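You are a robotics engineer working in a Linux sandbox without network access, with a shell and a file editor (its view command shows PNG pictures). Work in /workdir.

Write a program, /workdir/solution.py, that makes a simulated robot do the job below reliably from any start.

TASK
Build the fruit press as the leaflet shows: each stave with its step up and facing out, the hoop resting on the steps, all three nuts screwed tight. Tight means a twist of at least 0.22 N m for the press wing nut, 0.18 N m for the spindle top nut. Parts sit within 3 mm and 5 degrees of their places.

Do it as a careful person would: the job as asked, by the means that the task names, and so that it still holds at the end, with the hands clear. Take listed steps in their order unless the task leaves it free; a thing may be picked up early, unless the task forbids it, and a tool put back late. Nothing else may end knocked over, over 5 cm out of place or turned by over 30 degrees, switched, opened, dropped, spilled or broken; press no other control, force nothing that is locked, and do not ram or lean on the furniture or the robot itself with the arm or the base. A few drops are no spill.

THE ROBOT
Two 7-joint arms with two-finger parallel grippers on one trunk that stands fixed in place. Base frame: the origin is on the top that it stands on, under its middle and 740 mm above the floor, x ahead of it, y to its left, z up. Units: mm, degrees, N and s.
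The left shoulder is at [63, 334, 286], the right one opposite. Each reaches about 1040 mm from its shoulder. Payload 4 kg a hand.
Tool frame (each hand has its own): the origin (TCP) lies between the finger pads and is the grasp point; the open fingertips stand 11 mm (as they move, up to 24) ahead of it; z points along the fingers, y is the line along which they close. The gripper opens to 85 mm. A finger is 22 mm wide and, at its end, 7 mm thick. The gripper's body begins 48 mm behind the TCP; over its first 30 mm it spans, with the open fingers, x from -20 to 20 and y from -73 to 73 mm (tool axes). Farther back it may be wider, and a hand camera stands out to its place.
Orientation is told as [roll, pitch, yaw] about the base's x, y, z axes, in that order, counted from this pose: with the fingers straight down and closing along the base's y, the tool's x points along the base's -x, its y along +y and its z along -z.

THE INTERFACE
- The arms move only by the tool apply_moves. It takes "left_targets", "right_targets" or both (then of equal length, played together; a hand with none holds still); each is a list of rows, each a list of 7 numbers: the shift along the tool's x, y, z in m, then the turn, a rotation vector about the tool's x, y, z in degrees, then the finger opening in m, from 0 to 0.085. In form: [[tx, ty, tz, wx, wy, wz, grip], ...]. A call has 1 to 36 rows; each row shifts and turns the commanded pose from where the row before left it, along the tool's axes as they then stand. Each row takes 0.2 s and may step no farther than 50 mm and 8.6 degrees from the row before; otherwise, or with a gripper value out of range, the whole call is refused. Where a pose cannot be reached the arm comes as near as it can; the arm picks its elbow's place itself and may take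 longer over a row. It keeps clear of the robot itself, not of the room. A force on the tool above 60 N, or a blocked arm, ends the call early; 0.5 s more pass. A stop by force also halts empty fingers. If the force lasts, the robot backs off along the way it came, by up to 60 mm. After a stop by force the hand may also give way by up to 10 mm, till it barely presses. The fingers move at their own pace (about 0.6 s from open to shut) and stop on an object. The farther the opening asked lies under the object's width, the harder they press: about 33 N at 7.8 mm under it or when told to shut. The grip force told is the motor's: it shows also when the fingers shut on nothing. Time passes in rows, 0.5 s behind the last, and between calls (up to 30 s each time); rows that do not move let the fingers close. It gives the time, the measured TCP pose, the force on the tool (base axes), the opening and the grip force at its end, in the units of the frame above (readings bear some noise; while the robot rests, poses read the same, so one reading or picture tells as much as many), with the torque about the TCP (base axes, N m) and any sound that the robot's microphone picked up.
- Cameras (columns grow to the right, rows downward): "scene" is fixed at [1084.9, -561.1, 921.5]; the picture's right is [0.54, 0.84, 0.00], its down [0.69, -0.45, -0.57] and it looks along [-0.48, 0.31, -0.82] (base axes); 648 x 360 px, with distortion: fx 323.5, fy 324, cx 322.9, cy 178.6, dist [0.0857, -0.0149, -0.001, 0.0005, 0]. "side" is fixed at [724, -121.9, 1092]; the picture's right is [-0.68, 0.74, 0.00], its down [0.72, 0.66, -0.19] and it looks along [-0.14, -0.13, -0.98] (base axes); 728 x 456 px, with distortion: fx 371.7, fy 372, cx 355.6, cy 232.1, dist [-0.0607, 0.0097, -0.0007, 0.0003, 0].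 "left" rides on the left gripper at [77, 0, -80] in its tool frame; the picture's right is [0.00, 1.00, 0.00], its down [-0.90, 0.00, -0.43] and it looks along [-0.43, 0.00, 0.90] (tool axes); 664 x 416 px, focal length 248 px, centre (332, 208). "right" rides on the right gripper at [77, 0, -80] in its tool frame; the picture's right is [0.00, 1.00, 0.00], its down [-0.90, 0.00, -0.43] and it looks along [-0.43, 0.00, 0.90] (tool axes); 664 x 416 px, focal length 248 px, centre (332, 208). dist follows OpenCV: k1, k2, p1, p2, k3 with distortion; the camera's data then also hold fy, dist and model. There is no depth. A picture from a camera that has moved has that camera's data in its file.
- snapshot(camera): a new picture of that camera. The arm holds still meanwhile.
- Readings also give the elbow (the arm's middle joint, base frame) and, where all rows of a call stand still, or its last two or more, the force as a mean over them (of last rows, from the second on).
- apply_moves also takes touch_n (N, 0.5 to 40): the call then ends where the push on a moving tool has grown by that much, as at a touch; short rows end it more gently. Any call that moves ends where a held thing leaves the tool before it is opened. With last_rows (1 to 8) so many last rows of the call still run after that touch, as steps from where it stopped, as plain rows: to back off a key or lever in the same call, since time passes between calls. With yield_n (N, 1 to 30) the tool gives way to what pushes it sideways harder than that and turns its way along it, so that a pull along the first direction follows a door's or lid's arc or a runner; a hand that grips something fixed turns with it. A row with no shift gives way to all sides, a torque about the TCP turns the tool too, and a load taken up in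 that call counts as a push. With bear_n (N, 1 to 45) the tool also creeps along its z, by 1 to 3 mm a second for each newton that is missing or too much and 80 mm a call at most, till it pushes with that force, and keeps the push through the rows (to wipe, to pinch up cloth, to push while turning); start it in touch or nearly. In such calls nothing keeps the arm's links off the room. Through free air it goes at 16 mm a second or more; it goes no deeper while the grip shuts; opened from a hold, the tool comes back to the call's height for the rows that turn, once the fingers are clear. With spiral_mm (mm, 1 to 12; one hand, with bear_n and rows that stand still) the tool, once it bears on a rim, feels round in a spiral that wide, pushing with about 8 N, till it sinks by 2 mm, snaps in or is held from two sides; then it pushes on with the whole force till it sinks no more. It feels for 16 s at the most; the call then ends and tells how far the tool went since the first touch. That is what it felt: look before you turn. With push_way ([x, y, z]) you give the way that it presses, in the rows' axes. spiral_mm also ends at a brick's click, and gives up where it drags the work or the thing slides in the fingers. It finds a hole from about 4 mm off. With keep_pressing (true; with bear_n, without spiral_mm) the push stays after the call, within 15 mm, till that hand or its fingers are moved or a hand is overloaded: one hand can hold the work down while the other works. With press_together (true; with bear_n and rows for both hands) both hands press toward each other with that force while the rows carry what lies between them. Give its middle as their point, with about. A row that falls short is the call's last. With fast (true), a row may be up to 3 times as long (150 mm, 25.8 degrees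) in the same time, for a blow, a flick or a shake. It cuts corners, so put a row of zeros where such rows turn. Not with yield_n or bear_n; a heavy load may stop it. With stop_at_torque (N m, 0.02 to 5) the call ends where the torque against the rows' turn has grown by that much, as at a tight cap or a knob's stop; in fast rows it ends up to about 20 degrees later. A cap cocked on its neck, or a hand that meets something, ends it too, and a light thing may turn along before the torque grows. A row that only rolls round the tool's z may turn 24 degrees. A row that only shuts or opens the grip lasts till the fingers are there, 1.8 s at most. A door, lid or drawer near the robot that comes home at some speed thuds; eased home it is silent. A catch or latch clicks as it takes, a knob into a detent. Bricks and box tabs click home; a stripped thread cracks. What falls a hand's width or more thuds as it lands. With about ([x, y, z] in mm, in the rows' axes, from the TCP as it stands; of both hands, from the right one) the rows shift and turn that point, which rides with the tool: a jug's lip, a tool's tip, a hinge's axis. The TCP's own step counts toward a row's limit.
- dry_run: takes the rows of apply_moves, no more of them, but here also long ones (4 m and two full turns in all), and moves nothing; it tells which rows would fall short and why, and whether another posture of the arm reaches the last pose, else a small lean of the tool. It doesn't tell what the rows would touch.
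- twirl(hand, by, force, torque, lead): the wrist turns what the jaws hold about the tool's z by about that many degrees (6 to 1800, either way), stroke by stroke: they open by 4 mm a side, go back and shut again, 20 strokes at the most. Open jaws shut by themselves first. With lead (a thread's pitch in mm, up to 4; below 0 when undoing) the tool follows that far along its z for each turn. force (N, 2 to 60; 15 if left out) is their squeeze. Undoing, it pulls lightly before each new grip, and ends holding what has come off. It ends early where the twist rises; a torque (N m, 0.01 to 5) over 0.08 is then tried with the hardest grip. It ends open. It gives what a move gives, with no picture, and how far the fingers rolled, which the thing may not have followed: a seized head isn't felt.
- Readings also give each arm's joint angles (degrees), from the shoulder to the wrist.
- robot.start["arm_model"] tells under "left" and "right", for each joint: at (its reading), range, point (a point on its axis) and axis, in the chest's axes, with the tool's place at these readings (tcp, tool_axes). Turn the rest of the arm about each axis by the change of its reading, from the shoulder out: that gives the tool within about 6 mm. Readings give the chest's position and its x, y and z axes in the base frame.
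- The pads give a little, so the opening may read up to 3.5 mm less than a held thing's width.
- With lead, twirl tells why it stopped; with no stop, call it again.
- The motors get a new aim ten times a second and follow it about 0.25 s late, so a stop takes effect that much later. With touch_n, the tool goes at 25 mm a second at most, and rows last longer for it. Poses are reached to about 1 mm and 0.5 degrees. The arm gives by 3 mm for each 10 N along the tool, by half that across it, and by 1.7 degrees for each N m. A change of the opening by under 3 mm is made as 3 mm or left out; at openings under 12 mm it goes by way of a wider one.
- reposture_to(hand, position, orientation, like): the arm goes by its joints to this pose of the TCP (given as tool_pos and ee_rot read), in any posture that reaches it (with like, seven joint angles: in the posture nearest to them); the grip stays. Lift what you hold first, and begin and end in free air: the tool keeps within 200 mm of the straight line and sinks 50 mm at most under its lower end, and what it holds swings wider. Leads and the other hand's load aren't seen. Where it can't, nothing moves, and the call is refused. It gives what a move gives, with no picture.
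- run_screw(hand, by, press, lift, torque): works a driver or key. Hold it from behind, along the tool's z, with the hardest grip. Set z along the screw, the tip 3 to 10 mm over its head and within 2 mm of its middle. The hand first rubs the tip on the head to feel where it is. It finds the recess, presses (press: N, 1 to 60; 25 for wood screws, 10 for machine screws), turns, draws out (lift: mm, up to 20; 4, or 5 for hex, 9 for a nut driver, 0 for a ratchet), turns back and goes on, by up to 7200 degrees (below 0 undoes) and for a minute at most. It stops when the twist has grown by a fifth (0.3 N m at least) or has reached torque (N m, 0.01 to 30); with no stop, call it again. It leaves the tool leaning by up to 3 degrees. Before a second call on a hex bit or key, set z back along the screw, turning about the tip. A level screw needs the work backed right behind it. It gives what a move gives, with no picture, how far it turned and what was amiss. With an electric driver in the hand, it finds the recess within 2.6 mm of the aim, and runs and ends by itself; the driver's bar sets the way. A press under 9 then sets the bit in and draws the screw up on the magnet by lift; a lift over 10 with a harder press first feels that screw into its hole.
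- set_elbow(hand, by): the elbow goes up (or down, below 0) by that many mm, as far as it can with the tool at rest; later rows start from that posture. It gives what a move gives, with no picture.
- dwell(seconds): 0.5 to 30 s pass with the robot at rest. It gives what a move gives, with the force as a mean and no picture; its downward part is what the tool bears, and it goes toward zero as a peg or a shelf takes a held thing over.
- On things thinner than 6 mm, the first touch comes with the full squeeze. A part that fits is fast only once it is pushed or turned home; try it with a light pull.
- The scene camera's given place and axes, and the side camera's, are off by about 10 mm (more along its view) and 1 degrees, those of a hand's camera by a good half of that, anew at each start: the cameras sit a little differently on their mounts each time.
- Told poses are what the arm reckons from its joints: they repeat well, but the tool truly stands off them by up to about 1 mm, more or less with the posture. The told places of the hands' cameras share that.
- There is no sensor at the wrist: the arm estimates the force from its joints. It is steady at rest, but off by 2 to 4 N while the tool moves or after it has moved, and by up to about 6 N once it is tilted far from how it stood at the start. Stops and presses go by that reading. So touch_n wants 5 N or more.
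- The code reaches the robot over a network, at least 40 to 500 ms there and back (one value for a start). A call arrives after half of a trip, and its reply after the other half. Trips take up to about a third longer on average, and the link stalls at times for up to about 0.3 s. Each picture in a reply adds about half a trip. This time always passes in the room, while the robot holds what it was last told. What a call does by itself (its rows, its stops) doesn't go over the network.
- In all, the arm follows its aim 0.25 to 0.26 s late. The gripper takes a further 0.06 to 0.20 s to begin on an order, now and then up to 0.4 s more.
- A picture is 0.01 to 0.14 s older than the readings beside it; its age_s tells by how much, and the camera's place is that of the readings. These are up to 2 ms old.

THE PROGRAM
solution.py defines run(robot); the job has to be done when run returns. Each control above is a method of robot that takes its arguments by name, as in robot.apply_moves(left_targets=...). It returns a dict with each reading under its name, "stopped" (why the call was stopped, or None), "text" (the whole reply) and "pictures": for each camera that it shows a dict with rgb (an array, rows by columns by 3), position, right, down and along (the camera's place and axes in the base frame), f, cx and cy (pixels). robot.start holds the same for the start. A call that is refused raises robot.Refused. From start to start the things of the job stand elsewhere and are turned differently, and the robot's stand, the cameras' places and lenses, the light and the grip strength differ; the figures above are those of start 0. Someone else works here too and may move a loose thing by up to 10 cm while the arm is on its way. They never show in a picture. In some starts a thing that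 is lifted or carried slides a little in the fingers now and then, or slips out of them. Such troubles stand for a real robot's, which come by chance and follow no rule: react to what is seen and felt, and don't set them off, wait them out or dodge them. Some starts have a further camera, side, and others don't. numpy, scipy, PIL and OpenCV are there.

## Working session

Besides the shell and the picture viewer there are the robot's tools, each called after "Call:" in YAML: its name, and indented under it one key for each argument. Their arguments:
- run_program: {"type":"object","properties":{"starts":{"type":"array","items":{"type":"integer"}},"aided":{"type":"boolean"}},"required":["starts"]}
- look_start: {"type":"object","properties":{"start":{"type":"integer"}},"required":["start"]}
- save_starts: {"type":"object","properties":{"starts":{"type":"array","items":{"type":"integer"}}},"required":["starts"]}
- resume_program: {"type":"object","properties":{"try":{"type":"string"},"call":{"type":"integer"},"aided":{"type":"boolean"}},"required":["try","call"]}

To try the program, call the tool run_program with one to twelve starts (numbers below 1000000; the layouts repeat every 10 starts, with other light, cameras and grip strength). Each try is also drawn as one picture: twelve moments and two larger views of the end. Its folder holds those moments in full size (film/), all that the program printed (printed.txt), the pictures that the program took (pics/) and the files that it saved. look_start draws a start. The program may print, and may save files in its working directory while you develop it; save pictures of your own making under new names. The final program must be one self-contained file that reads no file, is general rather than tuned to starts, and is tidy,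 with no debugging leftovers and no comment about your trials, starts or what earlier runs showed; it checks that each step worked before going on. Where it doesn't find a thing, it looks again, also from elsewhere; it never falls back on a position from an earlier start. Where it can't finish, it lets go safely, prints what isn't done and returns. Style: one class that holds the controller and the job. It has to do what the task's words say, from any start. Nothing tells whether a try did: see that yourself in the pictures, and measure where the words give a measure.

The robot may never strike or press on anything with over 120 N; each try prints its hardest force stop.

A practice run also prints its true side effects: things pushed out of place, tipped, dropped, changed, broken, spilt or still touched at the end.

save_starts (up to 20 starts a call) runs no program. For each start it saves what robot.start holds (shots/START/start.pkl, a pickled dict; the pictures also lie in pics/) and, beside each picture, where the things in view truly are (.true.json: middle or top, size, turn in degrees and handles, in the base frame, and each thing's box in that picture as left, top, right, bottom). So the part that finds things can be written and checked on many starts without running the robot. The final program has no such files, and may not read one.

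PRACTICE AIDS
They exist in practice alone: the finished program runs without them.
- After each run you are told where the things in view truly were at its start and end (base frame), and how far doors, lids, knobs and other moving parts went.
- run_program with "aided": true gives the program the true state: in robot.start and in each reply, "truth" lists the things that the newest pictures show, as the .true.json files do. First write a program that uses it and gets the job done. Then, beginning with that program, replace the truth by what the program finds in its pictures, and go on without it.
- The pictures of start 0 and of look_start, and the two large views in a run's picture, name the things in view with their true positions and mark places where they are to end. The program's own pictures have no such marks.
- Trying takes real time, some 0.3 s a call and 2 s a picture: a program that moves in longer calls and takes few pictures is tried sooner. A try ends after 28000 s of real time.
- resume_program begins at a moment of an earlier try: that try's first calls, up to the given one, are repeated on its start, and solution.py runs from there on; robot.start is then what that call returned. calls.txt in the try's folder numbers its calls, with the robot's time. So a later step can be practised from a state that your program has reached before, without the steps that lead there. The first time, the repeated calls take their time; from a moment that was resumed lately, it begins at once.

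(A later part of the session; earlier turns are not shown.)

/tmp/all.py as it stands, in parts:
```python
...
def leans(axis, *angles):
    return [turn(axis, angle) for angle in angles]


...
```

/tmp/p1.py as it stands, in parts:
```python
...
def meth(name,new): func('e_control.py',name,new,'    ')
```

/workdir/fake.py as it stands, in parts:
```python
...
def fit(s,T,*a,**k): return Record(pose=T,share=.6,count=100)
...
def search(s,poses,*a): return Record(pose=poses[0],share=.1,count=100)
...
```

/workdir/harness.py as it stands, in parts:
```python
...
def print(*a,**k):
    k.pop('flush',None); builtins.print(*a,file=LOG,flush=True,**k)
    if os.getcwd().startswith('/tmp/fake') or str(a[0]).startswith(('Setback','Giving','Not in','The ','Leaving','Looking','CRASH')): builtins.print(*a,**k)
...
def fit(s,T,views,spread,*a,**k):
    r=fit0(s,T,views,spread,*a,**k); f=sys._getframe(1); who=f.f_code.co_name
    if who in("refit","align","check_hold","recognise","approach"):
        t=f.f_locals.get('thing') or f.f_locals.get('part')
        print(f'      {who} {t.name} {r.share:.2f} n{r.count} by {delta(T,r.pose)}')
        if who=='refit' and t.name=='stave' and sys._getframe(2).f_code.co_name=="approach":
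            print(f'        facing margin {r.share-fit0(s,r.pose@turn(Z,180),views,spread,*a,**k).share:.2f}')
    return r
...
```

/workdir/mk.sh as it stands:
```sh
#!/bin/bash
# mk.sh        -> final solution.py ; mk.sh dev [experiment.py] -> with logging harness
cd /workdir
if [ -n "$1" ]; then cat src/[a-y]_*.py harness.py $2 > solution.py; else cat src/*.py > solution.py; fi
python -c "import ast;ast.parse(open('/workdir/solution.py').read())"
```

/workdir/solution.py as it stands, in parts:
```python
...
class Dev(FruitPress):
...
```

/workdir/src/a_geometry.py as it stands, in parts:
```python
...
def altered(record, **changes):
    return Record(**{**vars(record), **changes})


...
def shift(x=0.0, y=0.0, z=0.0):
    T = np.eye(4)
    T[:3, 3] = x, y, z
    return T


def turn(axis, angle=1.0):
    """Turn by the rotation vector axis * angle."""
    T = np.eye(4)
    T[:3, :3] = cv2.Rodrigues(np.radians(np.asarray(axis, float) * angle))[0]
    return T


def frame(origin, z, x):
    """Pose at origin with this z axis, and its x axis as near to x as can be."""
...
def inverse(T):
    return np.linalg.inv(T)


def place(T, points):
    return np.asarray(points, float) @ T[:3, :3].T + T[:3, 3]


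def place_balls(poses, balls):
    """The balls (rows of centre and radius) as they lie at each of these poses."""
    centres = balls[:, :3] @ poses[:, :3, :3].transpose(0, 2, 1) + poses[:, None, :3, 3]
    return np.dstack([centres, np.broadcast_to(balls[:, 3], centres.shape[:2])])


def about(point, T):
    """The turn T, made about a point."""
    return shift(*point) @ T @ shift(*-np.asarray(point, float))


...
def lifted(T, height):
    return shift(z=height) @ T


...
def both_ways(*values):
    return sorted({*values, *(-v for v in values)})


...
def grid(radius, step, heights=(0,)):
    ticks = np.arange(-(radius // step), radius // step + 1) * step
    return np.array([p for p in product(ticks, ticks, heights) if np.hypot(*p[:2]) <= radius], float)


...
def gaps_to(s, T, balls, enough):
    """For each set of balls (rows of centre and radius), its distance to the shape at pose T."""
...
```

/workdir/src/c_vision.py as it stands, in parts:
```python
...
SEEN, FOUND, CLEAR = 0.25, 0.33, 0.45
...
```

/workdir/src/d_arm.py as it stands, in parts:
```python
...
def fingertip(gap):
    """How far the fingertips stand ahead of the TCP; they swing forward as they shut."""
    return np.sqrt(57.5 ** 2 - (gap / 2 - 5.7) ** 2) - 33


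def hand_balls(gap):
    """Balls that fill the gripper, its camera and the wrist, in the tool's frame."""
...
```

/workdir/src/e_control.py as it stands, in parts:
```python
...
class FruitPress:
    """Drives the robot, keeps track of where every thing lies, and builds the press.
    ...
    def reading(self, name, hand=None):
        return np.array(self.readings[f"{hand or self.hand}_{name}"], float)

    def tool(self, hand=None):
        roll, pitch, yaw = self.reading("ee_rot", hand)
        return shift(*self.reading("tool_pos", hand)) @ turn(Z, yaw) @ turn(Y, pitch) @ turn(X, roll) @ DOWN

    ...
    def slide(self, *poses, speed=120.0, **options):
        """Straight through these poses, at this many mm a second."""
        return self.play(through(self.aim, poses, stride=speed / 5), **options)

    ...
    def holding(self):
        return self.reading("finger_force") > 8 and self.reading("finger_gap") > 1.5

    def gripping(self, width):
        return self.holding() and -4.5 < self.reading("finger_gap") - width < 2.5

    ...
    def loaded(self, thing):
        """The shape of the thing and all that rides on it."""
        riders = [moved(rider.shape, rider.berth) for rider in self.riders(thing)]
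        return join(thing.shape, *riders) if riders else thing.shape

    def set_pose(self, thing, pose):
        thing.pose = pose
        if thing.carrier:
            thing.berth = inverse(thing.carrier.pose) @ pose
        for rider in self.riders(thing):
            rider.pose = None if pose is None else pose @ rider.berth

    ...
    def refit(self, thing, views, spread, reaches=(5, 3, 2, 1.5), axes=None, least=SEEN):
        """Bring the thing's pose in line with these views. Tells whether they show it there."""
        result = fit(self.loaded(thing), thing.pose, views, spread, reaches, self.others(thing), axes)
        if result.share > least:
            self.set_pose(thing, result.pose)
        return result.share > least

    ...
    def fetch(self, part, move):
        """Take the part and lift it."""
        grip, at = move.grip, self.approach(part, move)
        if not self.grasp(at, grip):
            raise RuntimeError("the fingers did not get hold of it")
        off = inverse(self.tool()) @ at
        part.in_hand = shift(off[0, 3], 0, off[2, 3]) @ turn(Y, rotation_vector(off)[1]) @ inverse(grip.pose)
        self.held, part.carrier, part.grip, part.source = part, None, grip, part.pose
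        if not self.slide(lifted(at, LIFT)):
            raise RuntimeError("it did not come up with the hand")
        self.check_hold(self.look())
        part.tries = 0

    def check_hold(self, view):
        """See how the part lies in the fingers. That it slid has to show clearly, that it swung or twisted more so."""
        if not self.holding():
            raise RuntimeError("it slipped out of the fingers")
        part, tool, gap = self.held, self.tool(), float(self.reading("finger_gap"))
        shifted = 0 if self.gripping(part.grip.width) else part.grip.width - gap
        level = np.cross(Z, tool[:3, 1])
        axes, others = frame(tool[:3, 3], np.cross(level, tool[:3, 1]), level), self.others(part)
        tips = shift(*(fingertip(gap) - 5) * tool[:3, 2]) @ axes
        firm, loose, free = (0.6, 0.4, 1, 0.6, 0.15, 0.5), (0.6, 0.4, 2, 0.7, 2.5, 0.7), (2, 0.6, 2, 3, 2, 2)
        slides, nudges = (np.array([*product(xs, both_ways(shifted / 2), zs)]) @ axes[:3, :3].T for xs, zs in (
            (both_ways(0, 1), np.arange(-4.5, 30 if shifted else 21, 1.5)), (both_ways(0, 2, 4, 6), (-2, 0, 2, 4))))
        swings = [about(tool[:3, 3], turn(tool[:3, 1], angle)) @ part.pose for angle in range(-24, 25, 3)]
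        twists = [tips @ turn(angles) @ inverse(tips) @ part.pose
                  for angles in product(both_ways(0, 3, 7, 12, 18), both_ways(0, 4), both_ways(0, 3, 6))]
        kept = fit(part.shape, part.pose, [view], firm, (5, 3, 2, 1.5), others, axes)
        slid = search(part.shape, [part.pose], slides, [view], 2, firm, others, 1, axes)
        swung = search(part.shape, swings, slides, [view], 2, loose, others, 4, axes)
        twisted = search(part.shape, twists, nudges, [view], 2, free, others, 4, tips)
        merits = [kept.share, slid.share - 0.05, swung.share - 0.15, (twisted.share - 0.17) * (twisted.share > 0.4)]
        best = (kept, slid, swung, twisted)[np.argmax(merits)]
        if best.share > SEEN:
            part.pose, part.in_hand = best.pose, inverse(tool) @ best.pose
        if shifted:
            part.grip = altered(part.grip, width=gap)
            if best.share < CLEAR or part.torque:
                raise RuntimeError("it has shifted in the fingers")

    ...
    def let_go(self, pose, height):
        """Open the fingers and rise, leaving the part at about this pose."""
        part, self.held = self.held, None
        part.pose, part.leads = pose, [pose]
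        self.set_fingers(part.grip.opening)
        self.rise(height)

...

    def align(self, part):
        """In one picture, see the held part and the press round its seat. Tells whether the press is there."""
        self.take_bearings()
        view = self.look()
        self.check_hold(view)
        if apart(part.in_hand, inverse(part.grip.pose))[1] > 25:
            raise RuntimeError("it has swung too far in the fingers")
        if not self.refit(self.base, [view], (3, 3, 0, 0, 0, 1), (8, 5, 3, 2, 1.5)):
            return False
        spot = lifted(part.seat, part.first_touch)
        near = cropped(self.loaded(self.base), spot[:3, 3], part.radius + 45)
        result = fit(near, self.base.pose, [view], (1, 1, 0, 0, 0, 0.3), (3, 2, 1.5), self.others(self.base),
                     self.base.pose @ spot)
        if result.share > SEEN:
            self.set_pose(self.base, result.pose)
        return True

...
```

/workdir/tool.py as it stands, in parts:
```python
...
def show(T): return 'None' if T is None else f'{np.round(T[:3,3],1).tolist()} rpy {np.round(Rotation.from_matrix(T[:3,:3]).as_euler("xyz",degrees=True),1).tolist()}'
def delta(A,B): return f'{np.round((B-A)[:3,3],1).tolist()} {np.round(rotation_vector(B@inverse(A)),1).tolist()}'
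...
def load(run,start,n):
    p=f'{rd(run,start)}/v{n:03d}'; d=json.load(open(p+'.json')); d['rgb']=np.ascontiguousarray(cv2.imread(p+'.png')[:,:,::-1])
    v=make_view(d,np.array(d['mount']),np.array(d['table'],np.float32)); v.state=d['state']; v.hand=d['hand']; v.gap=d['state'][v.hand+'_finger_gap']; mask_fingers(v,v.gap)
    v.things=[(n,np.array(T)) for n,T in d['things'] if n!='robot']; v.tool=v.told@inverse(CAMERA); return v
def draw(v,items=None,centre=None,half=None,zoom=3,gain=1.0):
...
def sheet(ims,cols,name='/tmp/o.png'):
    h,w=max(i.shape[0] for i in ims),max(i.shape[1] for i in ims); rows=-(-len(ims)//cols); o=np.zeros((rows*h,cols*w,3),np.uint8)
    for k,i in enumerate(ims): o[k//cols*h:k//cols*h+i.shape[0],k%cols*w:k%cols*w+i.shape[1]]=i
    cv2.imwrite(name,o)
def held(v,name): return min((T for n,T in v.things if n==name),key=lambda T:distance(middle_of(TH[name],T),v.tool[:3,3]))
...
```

```bash
cd /workdir && export OMP_NUM_THREADS=1 && cat /tmp/p1.py && python - <<'E'
p='src/e_control.py'; s=open(p).read()
def sub(a,b):
    global s
    assert s.count(a)==1,(s.count(a),a); s=s.replace(a,b)
sub('''            raise RuntimeError("it did not come up with the hand")
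''','''            raise RuntimeError("it did not come up with the hand")
        if self.holding() and not (grip.rough or self.gripping(grip.width)):
            self.slide(at, touch_n=6)
            self.let_go(part.source, 45)
            raise RuntimeError("it slid in the fingers as it was lifted")
''')
sub('''        merits = [kept.share, slid.share - 0.05, swung.share - 0.15, (twisted.share - 0.17) * (twisted.share > 0.4)]
''','''        for result in (kept, slid, swung, twisted) if shifted and not part.grip.rough else ():
            result.share *= gaps_to(part.shape, result.pose, place_balls(tool[None], hand_balls(gap)), 1)[0] > -2.5
        merits = [kept.share, slid.share - 0.05, swung.share - 0.15, (twisted.share - 0.17) * (twisted.share > 0.4)]
''')
sub('''    def align(self, part):
''','''    def follow_base(self, view):
        """Bring the base's pose in line with this view, also where it was shoved. Tells whether the view shows it."""
        press, spread, others = self.loaded(self.base), (3, 3, 0, 0, 0, 1), self.others(self.base)
        result = fit(press, self.base.pose, [view], spread, (8, 5, 3, 2, 1.5), others)
        if result.share < CLEAR:
            poses = self.base.pose @ leans(Z, *range(-12, 13, 3))
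            shoved = search(press, poses, grid(24, 2), [view], 2, spread, others, 3)
            result = shoved if shoved.share > result.share + 0.08 else result
        if result.share > SEEN:
            self.set_pose(self.base, result.pose)
        return result.share > SEEN

    def align(self, part):
''')
sub('''        if not self.refit(self.base, [view], (3, 3, 0, 0, 0, 1), (8, 5, 3, 2, 1.5)):
            return False
''','''        if not self.follow_base(view):
            return False
''')
open(p,'w').write(s)
E
grep -n "def stave_shape" -A12 src/b_parts.py; grep -h "gap" runs/02[3456]_start*/log.txt | grep -c . ; grep -l "has shifted" runs/0*/log.txt; cat fake.py | head -70
```

```text
import re
def sub(f,a,b):
    s=open('/workdir/src/'+f).read(); assert s.count(a)==1,(f,a,s.count(a)); open('/workdir/src/'+f,'w').write(s.replace(a,b))
def func(f,name,new,indent=''):
    s=open('/workdir/src/'+f).read()
    m=re.search(r'^'+indent+r'def '+name+r'\(.*?(?=\n\n+'+(indent+r'(?:def |# -|@)' if indent else r'\S')+r'|\Z)',s,re.S|re.M); assert m,name
    open('/workdir/src/'+f,'w').write(s[:m.start()]+new.strip('\n')+s[m.end():] + ('\n' if m.end()==len(s) else ''))
def meth(name,new): func('e_control.py',name,new,'    ')
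44:def stave_shape():
45-    plank, tongue, tip = rectangle(24, 12), rectangle(24, 6, y=3), rectangle(19.6, 1.6, y=3)
46-    s = join(polytope(tier(rectangle(21, 9), 0), tier(plank, 2.5), tier(plank, STAVE_STEP), step=2),
47-             polytope(tier(tongue, STAVE_STEP), tier(tongue, 98), tier(tip, STAVE_HEIGHT), step=2))
48-    seam = np.isclose(s.edges[:, 0, 2], STAVE_STEP) & (s.edges[:, 0, 1] > 0.1)
49-    return shape(s.edges[~seam], solids=s.solids)
50-
51-
52-def plunger_shape():
53-    return join(rod(39.4, 39.4, 0, 15.6), rod(12.3, 12.3, 15.6, 89, ends=()), rod(12.35, 12.35, 89, 92))
54-
55-
56-def beam_shape():
21375
runs/024_start74/log.txt
runs/025_start84/log.txt
runs/026_start92/log.txt
"""kinematics-only stand-in for the robot with perfect sight, to catch mistakes before a try"""
import sys, pickle, os, re, numpy as np
os.makedirs('/tmp/fake',exist_ok=True); os.chdir('/tmp/fake')
sys.path.insert(0,'/workdir'); import solution as S
from solution import *
class Fake:
    Refused=ValueError; width=20
    def __init__(s,n):
        s.start=pickle.load(open(f'/workdir/shots/{n}/start.pkl','rb')); s.r=dict(s.start)
        s.arm={h:S.make_arm(s.start,h) for h in S.HANDS}; s.q={h:np.array(s.start[h+'_joint angles']) for h in S.HANDS}
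        s.T={h:S.arm_chain(s.arm[h],s.q[h][None])[0][0] for h in S.HANDS}; s.t=0
    def reply(s,text=''):
        r=dict(s.r); r['text']=text; r['clock']=round(s.t,1); r['stopped']=None
        for h in S.HANDS:
            T=S.arm_chain(s.arm[h],s.q[h][None])[0][0]; r[h+'_tool_pos']=T[:3,3].tolist(); r[h+'_joint angles']=s.q[h].tolist()
            r[h+'_ee_rot']=Rotation.from_matrix((T@S.DOWN)[:3,:3]).as_euler('xyz',degrees=True).tolist()
        return r
    def apply_moves(s,**k):
        for h in S.HANDS:
            rows=k.get(h+'_targets',[]); assert len(rows)<=36
            for r in rows:
                assert np.linalg.norm(r[:3])<=.05 and (np.linalg.norm(r[3:6])<=8.6 or (abs(r[5])<=24 and np.abs(r[:5]).max()<1e-6)) and 0<=r[6]<=.085,r
                s.T[h]=s.T[h]@S.shift(*np.array(r[:3])*1000)@S.turn(r[3:6]); s.q[h]=S.follow(s.arm[h],s.q[h][None],s.T[h][None],3)[0]; on=r[6]*1000<s.width-3
                s.r[h+'_finger_gap']=s.width if on else r[6]*1000; s.r[h+'_finger_force']=33 if on else 0; s.t+=.2
                if S.leeway(s.arm[h],s.q[h][None])[0]<0: print('   !! leeway',s.q[h])
        s.t+=.7; return s.reply()
    def twirl(s,**k): return s.reply('rose to the torque asked for')
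    def reposture_to(s,hand,position,orientation,like):
        s.T[hand]=S.shift(*position)@S.turn(S.Z,orientation[2])@S.turn(S.Y,orientation[1])@S.turn(S.X,orientation[0])@S.DOWN; s.q[hand]=S.follow(s.arm[hand],np.array([like]),s.T[hand][None],6)[0]; return s.reply()
    def snapshot(s,camera):
        P=dict(s.start['pictures'][camera])
        C=s.T[camera]@S.CAMERA; P.update(position=C[:3,3],right=C[:3,0],down=C[:3,1],along=C[:3,2],rgb=P['rgb']*0)
        return {'pictures':{camera:P},'text':'','stopped':None}
class Seer(Dev):
    def calibrate(s,views): s.place_all(s.fixtures)
    def find_fixtures(s,views,*a): pass
    def find_parts(s,views,*a):
        if s.ring.pose is None: s.place_all([p for p in s.parts if not p.carrier])
    def place_all(s,things):
        for t in things:
            s.set_pose(t,s.world[t.name].pop(0)); t.leads=[t.pose]
    def grasp(s,at,grip): s.robot.width=grip.width; return super().grasp(at,grip)
    def set_fingers(s,o):
        r=super().set_fingers(o); return r
    def let_go(s,*a): super().let_go(*a); s.robot.width=0
    def find_route(s,*a):
        t=time.time(); r=super().find_route(*a); s.took=time.time()-t; return r
    def run_route(s,way):
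        if s.held:
            low=[corners(s.held.shape,T@s.held.in_hand)[:,2].min() for T in way]; P=way[:,:2,3]; u=P[-1]-P[0]; bow=np.cross(u,P-P[0])/(np.linalg.norm(u)+1e-9); print('CARRY',s.held.name,len(way),'bow',int(bow[np.abs(bow).argmax()]),f'{s.took:.1f}s',np.round(low).astype(int).tolist())
        super().run_route(way)
    def land(s,b): s.slide(s.carry_to(lifted(s.base.pose@b,7))); return True
    def wedge_tight(s,nut): s.robot.width=27; super().wedge_tight(nut); return True
    def screw(s,nut): super().screw(nut); s.robot.width=0
def fit(s,T,*a,**k): return Record(pose=T,share=.6,count=100)
def match(thing,s,point,*a): return Record(pose=thing.pose,share=.1,count=100)
def search(s,poses,*a): return Record(pose=poses[0],share=.1,count=100)
S.fit,S.match,S.search=fit,match,search; S.weighed=lambda p,r,*a: r
def parse(text):
    w={}
    for m in re.finditer(r'\n   ([a-z ]+) \[(.*?)\] rpy \[(.*?)\]',text):
        T=shift(*eval(m.group(2))); T[:3,:3]=Rotation.from_euler('xyz',eval(m.group(3)),degrees=True).as_matrix(); w.setdefault(m.group(1),[]).append(T)
    return w
if __name__=='__main__':
    n=int(sys.argv[1]); d=Seer(Fake(n)); d.world=parse(open(f'/workdir/worlds/{n}.txt').read()); d.build()
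```

```bash
cd /workdir && export OMP_NUM_THREADS=1 && for f in 024_start74 025_start84; do grep -B7 -A3 "has shifted" runs/$f/log.txt | cut -c1-200; done; cat > t83.py <<'E'
from tool import *
import pickle
class R:
    Refused=ValueError
    start=pickle.load(open('/workdir/shots/2/start.pkl','rb'))
def trial(run,start,n,name,width):
    v=load(run,start,n); p=FruitPress(R); p.readings=v.state; p.hand=v.hand
    part=[t for t in p.parts if t.name==name][0]; T=held(v,name); part.pose=T; p.held=part; part.in_hand=inverse(p.tool())@T
    part.grip=Record(width=width,rough=False,opening=24)
    p.others=lambda t:[(TH[nm].shape,U) for nm,U in v.things if U is not T]
    try: p.check_hold(v); e='ok'
    except RuntimeError as x: e=x
    print(start,n,v.gap,e,delta(inverse(p.tool())@T,part.in_hand))
trial(26,92,40,'stave',12); trial(26,92,132,'stave',12); trial(26,92,122,'stave',12)
for n in (123,124,125):
    v=load(26,92,n); p=FruitPress(R); B=dict(v.things)['base']; p.base.pose=B; print(p.follow_base(v),show(p.base.pose))
E
python t83.py
```

```text
      slid? 0.74 in tool [1.6, -0.3, -1.3] [1.5, 0.5, -1.2]
#405 t952.8 r set_down.travel 4 at [ 323.4 -256.5   78.4] [  0.1  -9.9 -88.5] F [ 2.   0.2 -0.4] Tz 0.1 gap 11.2 20.5 J [ 10  25 -20 133  34  32  33]
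#406 snap v114
      check_hold wing nut 0.19 n58 by [-0.0, 0.2, -0.6] [0.0, 0.0, 0.0]
      slid? 0.49 in tool [1.3, 3.2, 3.5] [-0.2, -0.0, 0.1]
      slid? 0.70 in tool [6.1, 3.1, 1.7] [-0.1, 14.6, 0.0]
      slid? 0.50 in tool [3.4, 3.0, 4.2] [-2.3, 4.6, 3.4]
Setback with the wing nut: it has shifted in the fingers.
#407 t954.5 r recover.rise 2 at [ 323.6 -257.3  108.4] [  0.1  -9.9 -88.5] F [ 0.8  1.2 -0.5] Tz -0.03 gap 11.2 20.9 J [  6  20 -24 131  28  38  39]
#408 t956.9 r set_down.travel 4 at [ 382.2 -114.2   69.4] [  0.8 -41.7 -91.1] F [ 2.   1.3 -0.7] Tz -0.26 gap 11.2 20.6 J [ 44  53 -15  88  34  80  14]
#409 snap v115
#381 t859.2 r squeeze.set_fingers 1 at [ 384.3 -114.7   39.6] [  0.7 -28.  -90.8] F [-1.2 -4.3  8.1] Tz -0.14 gap 13.1 16.3 J [43 48 -8 99 28 60 20]
#382 t860.6 r advance.fetch 2 at [ 384.1 -114.5   66.5] [  0.5 -27.8 -90.7] F [-0.2 -2.2  1.3] Tz -0.1 gap 11.2 17.4 J [42 44 -9 98 27 63 22]
#383 snap v113
      check_hold wing nut 0.22 n61 by [0.2, -0.1, 0.3] [-0.0, -0.1, 0.0]
      slid? 0.67 in tool [2.4, 3.2, 2.2] [-0.1, -0.0, 0.1]
      slid? 0.68 in tool [2.2, 3.2, 2.4] [-0.2, -0.6, 0.1]
      slid? 0.66 in tool [4.0, 3.0, 0.4] [1.3, 0.4, 2.2]
Setback with the wing nut: it has shifted in the fingers.
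#384 t862.0 r recover.rise 2 at [ 384.4 -114.4   96.8] [  0.5 -27.8 -90.7] F [ 0.9 -2.6  2.5] Tz -0.17 gap 11.2 17.6 J [ 42  41 -10  97  26  67  23]
#385 t863.2 r set_down.travel 3 at [ 381.1 -116.2   72.5] [  0.9 -28.2 -90.4] F [ 1.1 -1.5  3.6] Tz -0.06 gap 11.2 17.2 J [43 44 -9 99 28 63 21]
#386 snap v114
92 40 6.0 it has shifted in the fingers [0.0, 0.0, 0.0] [0.0, -0.0, 0.0]
92 132 6.0 it has shifted in the fingers [0.0, 0.0, 0.0] [0.0, 0.0, -0.0]
92 122 12.0 ok [0.2, 0.3, 0.7] [-0.3, 0.0, 0.0]
True [562.6, -201.4, 0.0] rpy [0.0, 0.0, -0.1]
True [562.5, -201.2, 0.0] rpy [0.0, 0.0, -0.0]
True [562.9, -201.3, 0.0] rpy [0.0, 0.0, 0.0]
```

```bash
cd /workdir && export OMP_NUM_THREADS=1 && python - <<'E'
exec(open('/tmp/p1.py').read())
meth('check_hold','''
    def check_hold(self, view):
        """See how the part lies in the fingers. That it slid has to show clearly, that it swung or twisted more so."""
        def possible(poses):
            """Once the fingers have shut farther, they can only be on a thinner place."""
            fingers = place_balls(inverse(np.array(poses)) @ tool, hand_balls(gap))
            return (gaps_to(part.shape, np.eye(4), fingers, 1) > -2.5) | (not shifted or part.grip.rough)

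        if not self.holding():
            raise RuntimeError("it slipped out of the fingers")
        part, tool, gap = self.held, self.tool(), float(self.reading("finger_gap"))
        shifted = 0 if self.gripping(part.grip.width) else part.grip.width - gap
        level = np.cross(Z, tool[:3, 1])
        axes, others = frame(tool[:3, 3], np.cross(level, tool[:3, 1]), level), self.others(part)
        tips = shift(*(fingertip(gap) - 5) * tool[:3, 2]) @ axes
        firm, loose, free = (0.6, 0.4, 1, 0.6, 0.15, 0.5), (0.6, 0.4, 2, 0.7, 2.5, 0.7), (2, 0.6, 2, 3, 2, 2)
        slides, nudges = (np.array([*product(xs, both_ways(shifted / 2), zs)]) @ axes[:3, :3].T for xs, zs in (
            (both_ways(0, 1), np.arange(-4.5, 30 if shifted else 21, 1.5)), (both_ways(0, 2, 4, 6), (-2, 0, 2, 4))))
        allowed = possible([shift(*slide) @ part.pose for slide in slides])
        slides = slides[allowed] if allowed.any() else slides
        swings = [about(tool[:3, 3], turn(tool[:3, 1], angle)) @ part.pose for angle in range(-24, 25, 3)]
        twists = [tips @ turn(angles) @ inverse(tips) @ part.pose
                  for angles in product(both_ways(0, 3, 7, 12, 18), both_ways(0, 4), both_ways(0, 3, 6))]
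        kept = fit(part.shape, part.pose, [view], firm, (5, 3, 2, 1.5), others, axes)
        slid = search(part.shape, [part.pose], slides, [view], 2, firm, others, 1, axes)
        swung = search(part.shape, swings, slides, [view], 2, loose, others, 4, axes)
        twisted = search(part.shape, twists, nudges, [view], 2, free, others, 4, tips)
        merits = [kept.share, slid.share - 0.05, swung.share - 0.15, (twisted.share - 0.17) * (twisted.share > 0.4)]
        fits = kept, slid, swung, twisted
        best = fits[np.argmax(merits - 1.0 * ~possible([result.pose for result in fits]))]
        if best.share > SEEN:
            part.pose, part.in_hand = best.pose, inverse(tool) @ best.pose
        if shifted:
            part.grip = altered(part.grip, width=gap)
            if best.share < CLEAR or part.torque:
                raise RuntimeError("it has shifted in the fingers")
''')
E
cat >> t83.py <<'E'
s0=S.search
def sp(s,poses,*a,**k):
    r=s0(s,poses,*a,**k); print('   ',len(poses),len(a[0]),round(r.share,2),delta(poses[len(poses)//2],r.pose)); return r
S.search=sp
trial(26,92,40,'stave',12); trial(26,92,132,'stave',12);trial(24,74,114,'wing nut',17.2);trial(25,84,113,'wing nut',17.2)
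v=load(26,92,40); T=held(v,'stave'); w=load(26,92,132); U=held(w,'stave')
sheet([draw(v,[(TH['stave'].shape,lifted(T,-24))],(332,260),(90,130),3),draw(v,[],(332,260),(90,130),3),draw(w,[],(332,260),(90,130),3)],3)
E
python t83.py
```

```text
92 40 6.0 it has shifted in the fingers [-0.8, -2.7, 21.0] [-0.3, -0.0, -0.1]
92 132 6.0 it has shifted in the fingers [0.0, 0.0, 0.0] [0.0, 0.0, -0.0]
92 122 12.0 ok [0.2, 0.3, 0.7] [-0.3, 0.0, 0.0]
True [562.6, -201.4, 0.0] rpy [0.0, 0.0, -0.1]
True [562.5, -201.2, 0.0] rpy [0.0, 0.0, -0.0]
True [562.9, -201.3, 0.0] rpy [0.0, 0.0, 0.0]
    1 18 0.31 [1.1, -2.5, -21.1] [0.3, 0.0, 0.1]
    17 18 0.33 [1.6, -2.4, -21.2] [0.5, -1.4, 0.2]
    135 56 0.45 [-1.1, -2.2, -4.4] [1.0, -0.0, 0.4]
92 40 6.0 it has shifted in the fingers [-0.8, -2.7, 21.0] [-0.3, -0.0, -0.1]
    1 6 0.16 [3.7, -1.1, -27.0] [-0.0, -0.3, -0.0]
    17 6 0.22 [3.5, 13.2, -25.8] [10.4, -0.2, -0.1]
    135 56 0.23 [4.9, -11.5, -3.8] [-4.1, -1.8, -0.3]
92 132 6.0 it has shifted in the fingers [0.0, 0.0, 0.0] [0.0, 0.0, -0.0]
    1 109 0.49 [3.2, 0.7, -3.7] [0.0, -0.2, -0.1]
    17 109 0.7 [2.9, 5.8, -2.7] [14.6, 0.3, 0.0]
    135 56 0.5 [2.9, 2.7, -4.8] [4.7, -2.7, -2.9]
74 114 11.2 it has shifted in the fingers [6.1, 3.1, 1.7] [-0.1, 14.6, 0.0]
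    1 113 0.67 [3.3, 1.0, -3.1] [-0.0, -0.2, 0.0]
    17 113 0.68 [3.3, 0.8, -3.1] [-0.6, -0.2, 0.0]
    135 56 0.66 [3.1, 3.4, -2.2] [0.4, 0.1, -2.6]
84 113 11.2 it has shifted in the fingers [2.4, 3.2, 2.2] [-0.1, -0.0, 0.1]
```

View /tmp/o.png

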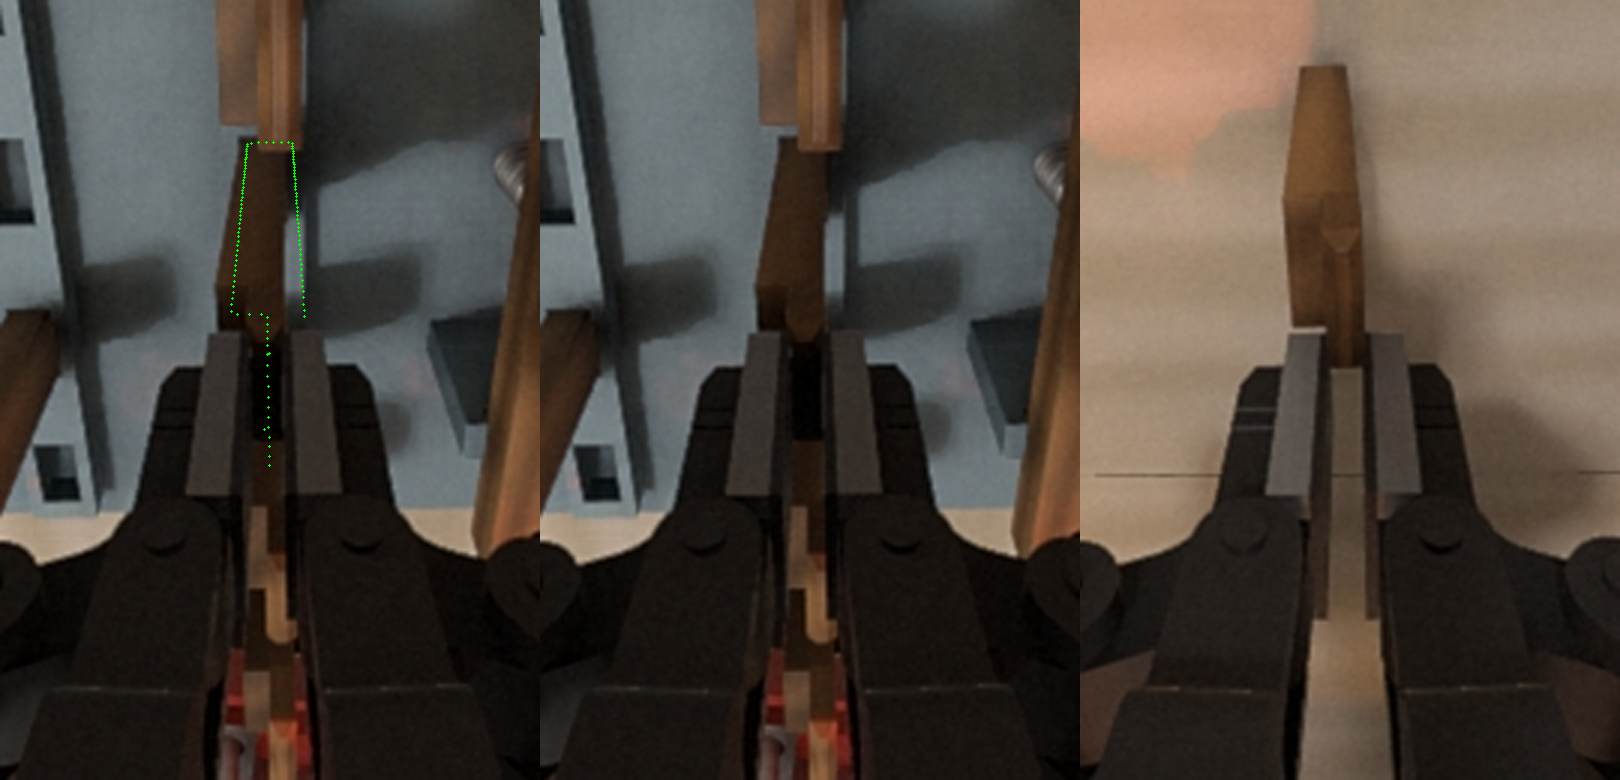

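```bash
cd /workdir && export OMP_NUM_THREADS=1 && sed -i 's/if who in("refit","align"/if who in("refit","follow_base","align"/; s/t=f.f_locals.get(.thing.) or f.f_locals.get(.part.)$/t=f.f_locals.get("thing") or f.f_locals.get("part") or f.f_locals["self"].base/' harness.py && ./mk.sh dev && time python fake.py 0 | tail -8; awk 'length>120' src/*.py; python -m pyflakes solution.py 2>&1 | head
```

```text
#589 t1134.5 r set_fingers.set_fingers 1 at [ 560.3 -214.9  299.7] [ -4.1  12.6 -91.4] F [0. 0. 0.] Tz 0.0 gap 85.0 0.0 J [ 10  30  10  69 -18  85  89]
#590 snap v138
#591 t1136.4 r peek.travel 6 at [ 547.9 -232.6  271.1] [ -36.4   36.3 -132.2] F [0. 0. 0.] Tz 0.0 gap 85.0 0.0 J [-11  38   6  79 -47  91  89]
#592 snap v139
EXAMINED top nut True [557.4, -174.4, 242.5] rpy [0.0, 0.0, 14.8]
   off seat top nut [0. 0. 0.]
#593 t1139.9 r clear_away.travel 14 at [ 387.8 -564.8  400. ] [  0.   0. 145.] F [0. 0. 0.] Tz 0.0 gap 85.0 0.0 J [-6 14 40 77 -9 93 10]
The press is built and its three nuts are tight.
python3.13: No module named pyflakes
real	1m37.494s
user	1m37.110s
sys	0m0.456s
```

```bash
cd /workdir && sed -n 1,60p src/a_geometry.py; grep -n "#" src/*.py | grep -v -- "-----" | cut -c1-170
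```

```text
"""Builds the fruit press: ring, staves, hoop, plunger, beam, wing nuts, turning bar, top nut.

Units are mm, degrees and N. Poses are 4 x 4 matrices in the robot's base frame.
"""
from itertools import product
from types import SimpleNamespace as Record

import cv2
import numpy as np
from scipy import ndimage
from scipy.optimize import linear_sum_assignment
from scipy.spatial import ConvexHull
from scipy.spatial.transform import Rotation

X, Y, Z = np.eye(3)


def altered(record, **changes):
    return Record(**{**vars(record), **changes})


# ---------------------------------------------------------------- poses

def unit(v):
    v = np.asarray(v, float)
    return v / np.maximum(np.linalg.norm(v, axis=-1, keepdims=True), 1e-12)


def shift(x=0.0, y=0.0, z=0.0):
    T = np.eye(4)
    T[:3, 3] = x, y, z
    return T


def turn(axis, angle=1.0):
    """Turn by the rotation vector axis * angle."""
    T = np.eye(4)
    T[:3, :3] = cv2.Rodrigues(np.radians(np.asarray(axis, float) * angle))[0]
    return T


def frame(origin, z, x):
    """Pose at origin with this z axis, and its x axis as near to x as can be."""
    T = shift(*origin)
    z = unit(z)
    y = unit(np.cross(z, x))
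    T[:3, :3] = np.stack([np.cross(y, z), y, z], axis=1)
    return T


def inverse(T):
    return np.linalg.inv(T)


def place(T, points):
    return np.asarray(points, float) @ T[:3, :3].T + T[:3, 3]


def place_balls(poses, balls):
    """The balls (rows of centre and radius) as they lie at each of these poses."""
src/a_geometry.py:157:#
src/a_geometry.py:158:# A shape holds what a camera can see of a thing and what a hand can bump into:
src/a_geometry.py:159:#   edges   rows of point, direction and the normals of the two faces that meet there
src/a_geometry.py:160:#   cones   rows of two axis points and two radii, whose outlines depend on the view
src/a_geometry.py:161:#   solids  convex pieces, each an array of corner points
src/b_parts.py:4:#
src/b_parts.py:5:# Each part's frame has z up as it stands in the finished press, with the origin in its foot.
src/b_parts.py:6:# The base's x runs from post to post and its spout points along -y.
src/b_parts.py:16:# The ring's slots in the order of filling, those away from the spout first. A stave's step looks along its -y.
src/c_vision.py:5:#
src/c_vision.py:6:# A view holds a picture, its camera's pose (x right, y down, z along the view),
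src/c_vision.py:7:# its lens, and a mask of the pixels that the robot's own fingers leave free.
src/c_vision.py:9:# The share of a shape's edges that has to show: of a thing that is expected there, of one that is sought,
src/c_vision.py:10:# and to end the search.
src/c_vision.py:164:# A colour is told by the limits of log(red / green), log(green / blue) and log(brightness),
src/c_vision.py:165:# each less that of the table top in the same camera.
src/d_arm.py:12:# Farther than this from the base, the rack and the mat, unseen things may stand this high.
src/e_control.py:5:# A move that goes wrong raises the first of these; the second tells that no way, grip or part was found.
```

```bash
cd /workdir && ./mk.sh && cp -r src src_old10 && wc -l solution.py && tail -5 solution.py && grep -c "harness\|Dev(" solution.py; grep -n "open(\|pickle\|imwrite\|imread" solution.py
```

```text
2299 solution.py
        print(f"Not in place: {', '.join(left)}." if left else "The press is built and its three nuts are tight.")


def run(robot):
    FruitPress(robot).build()
0
```

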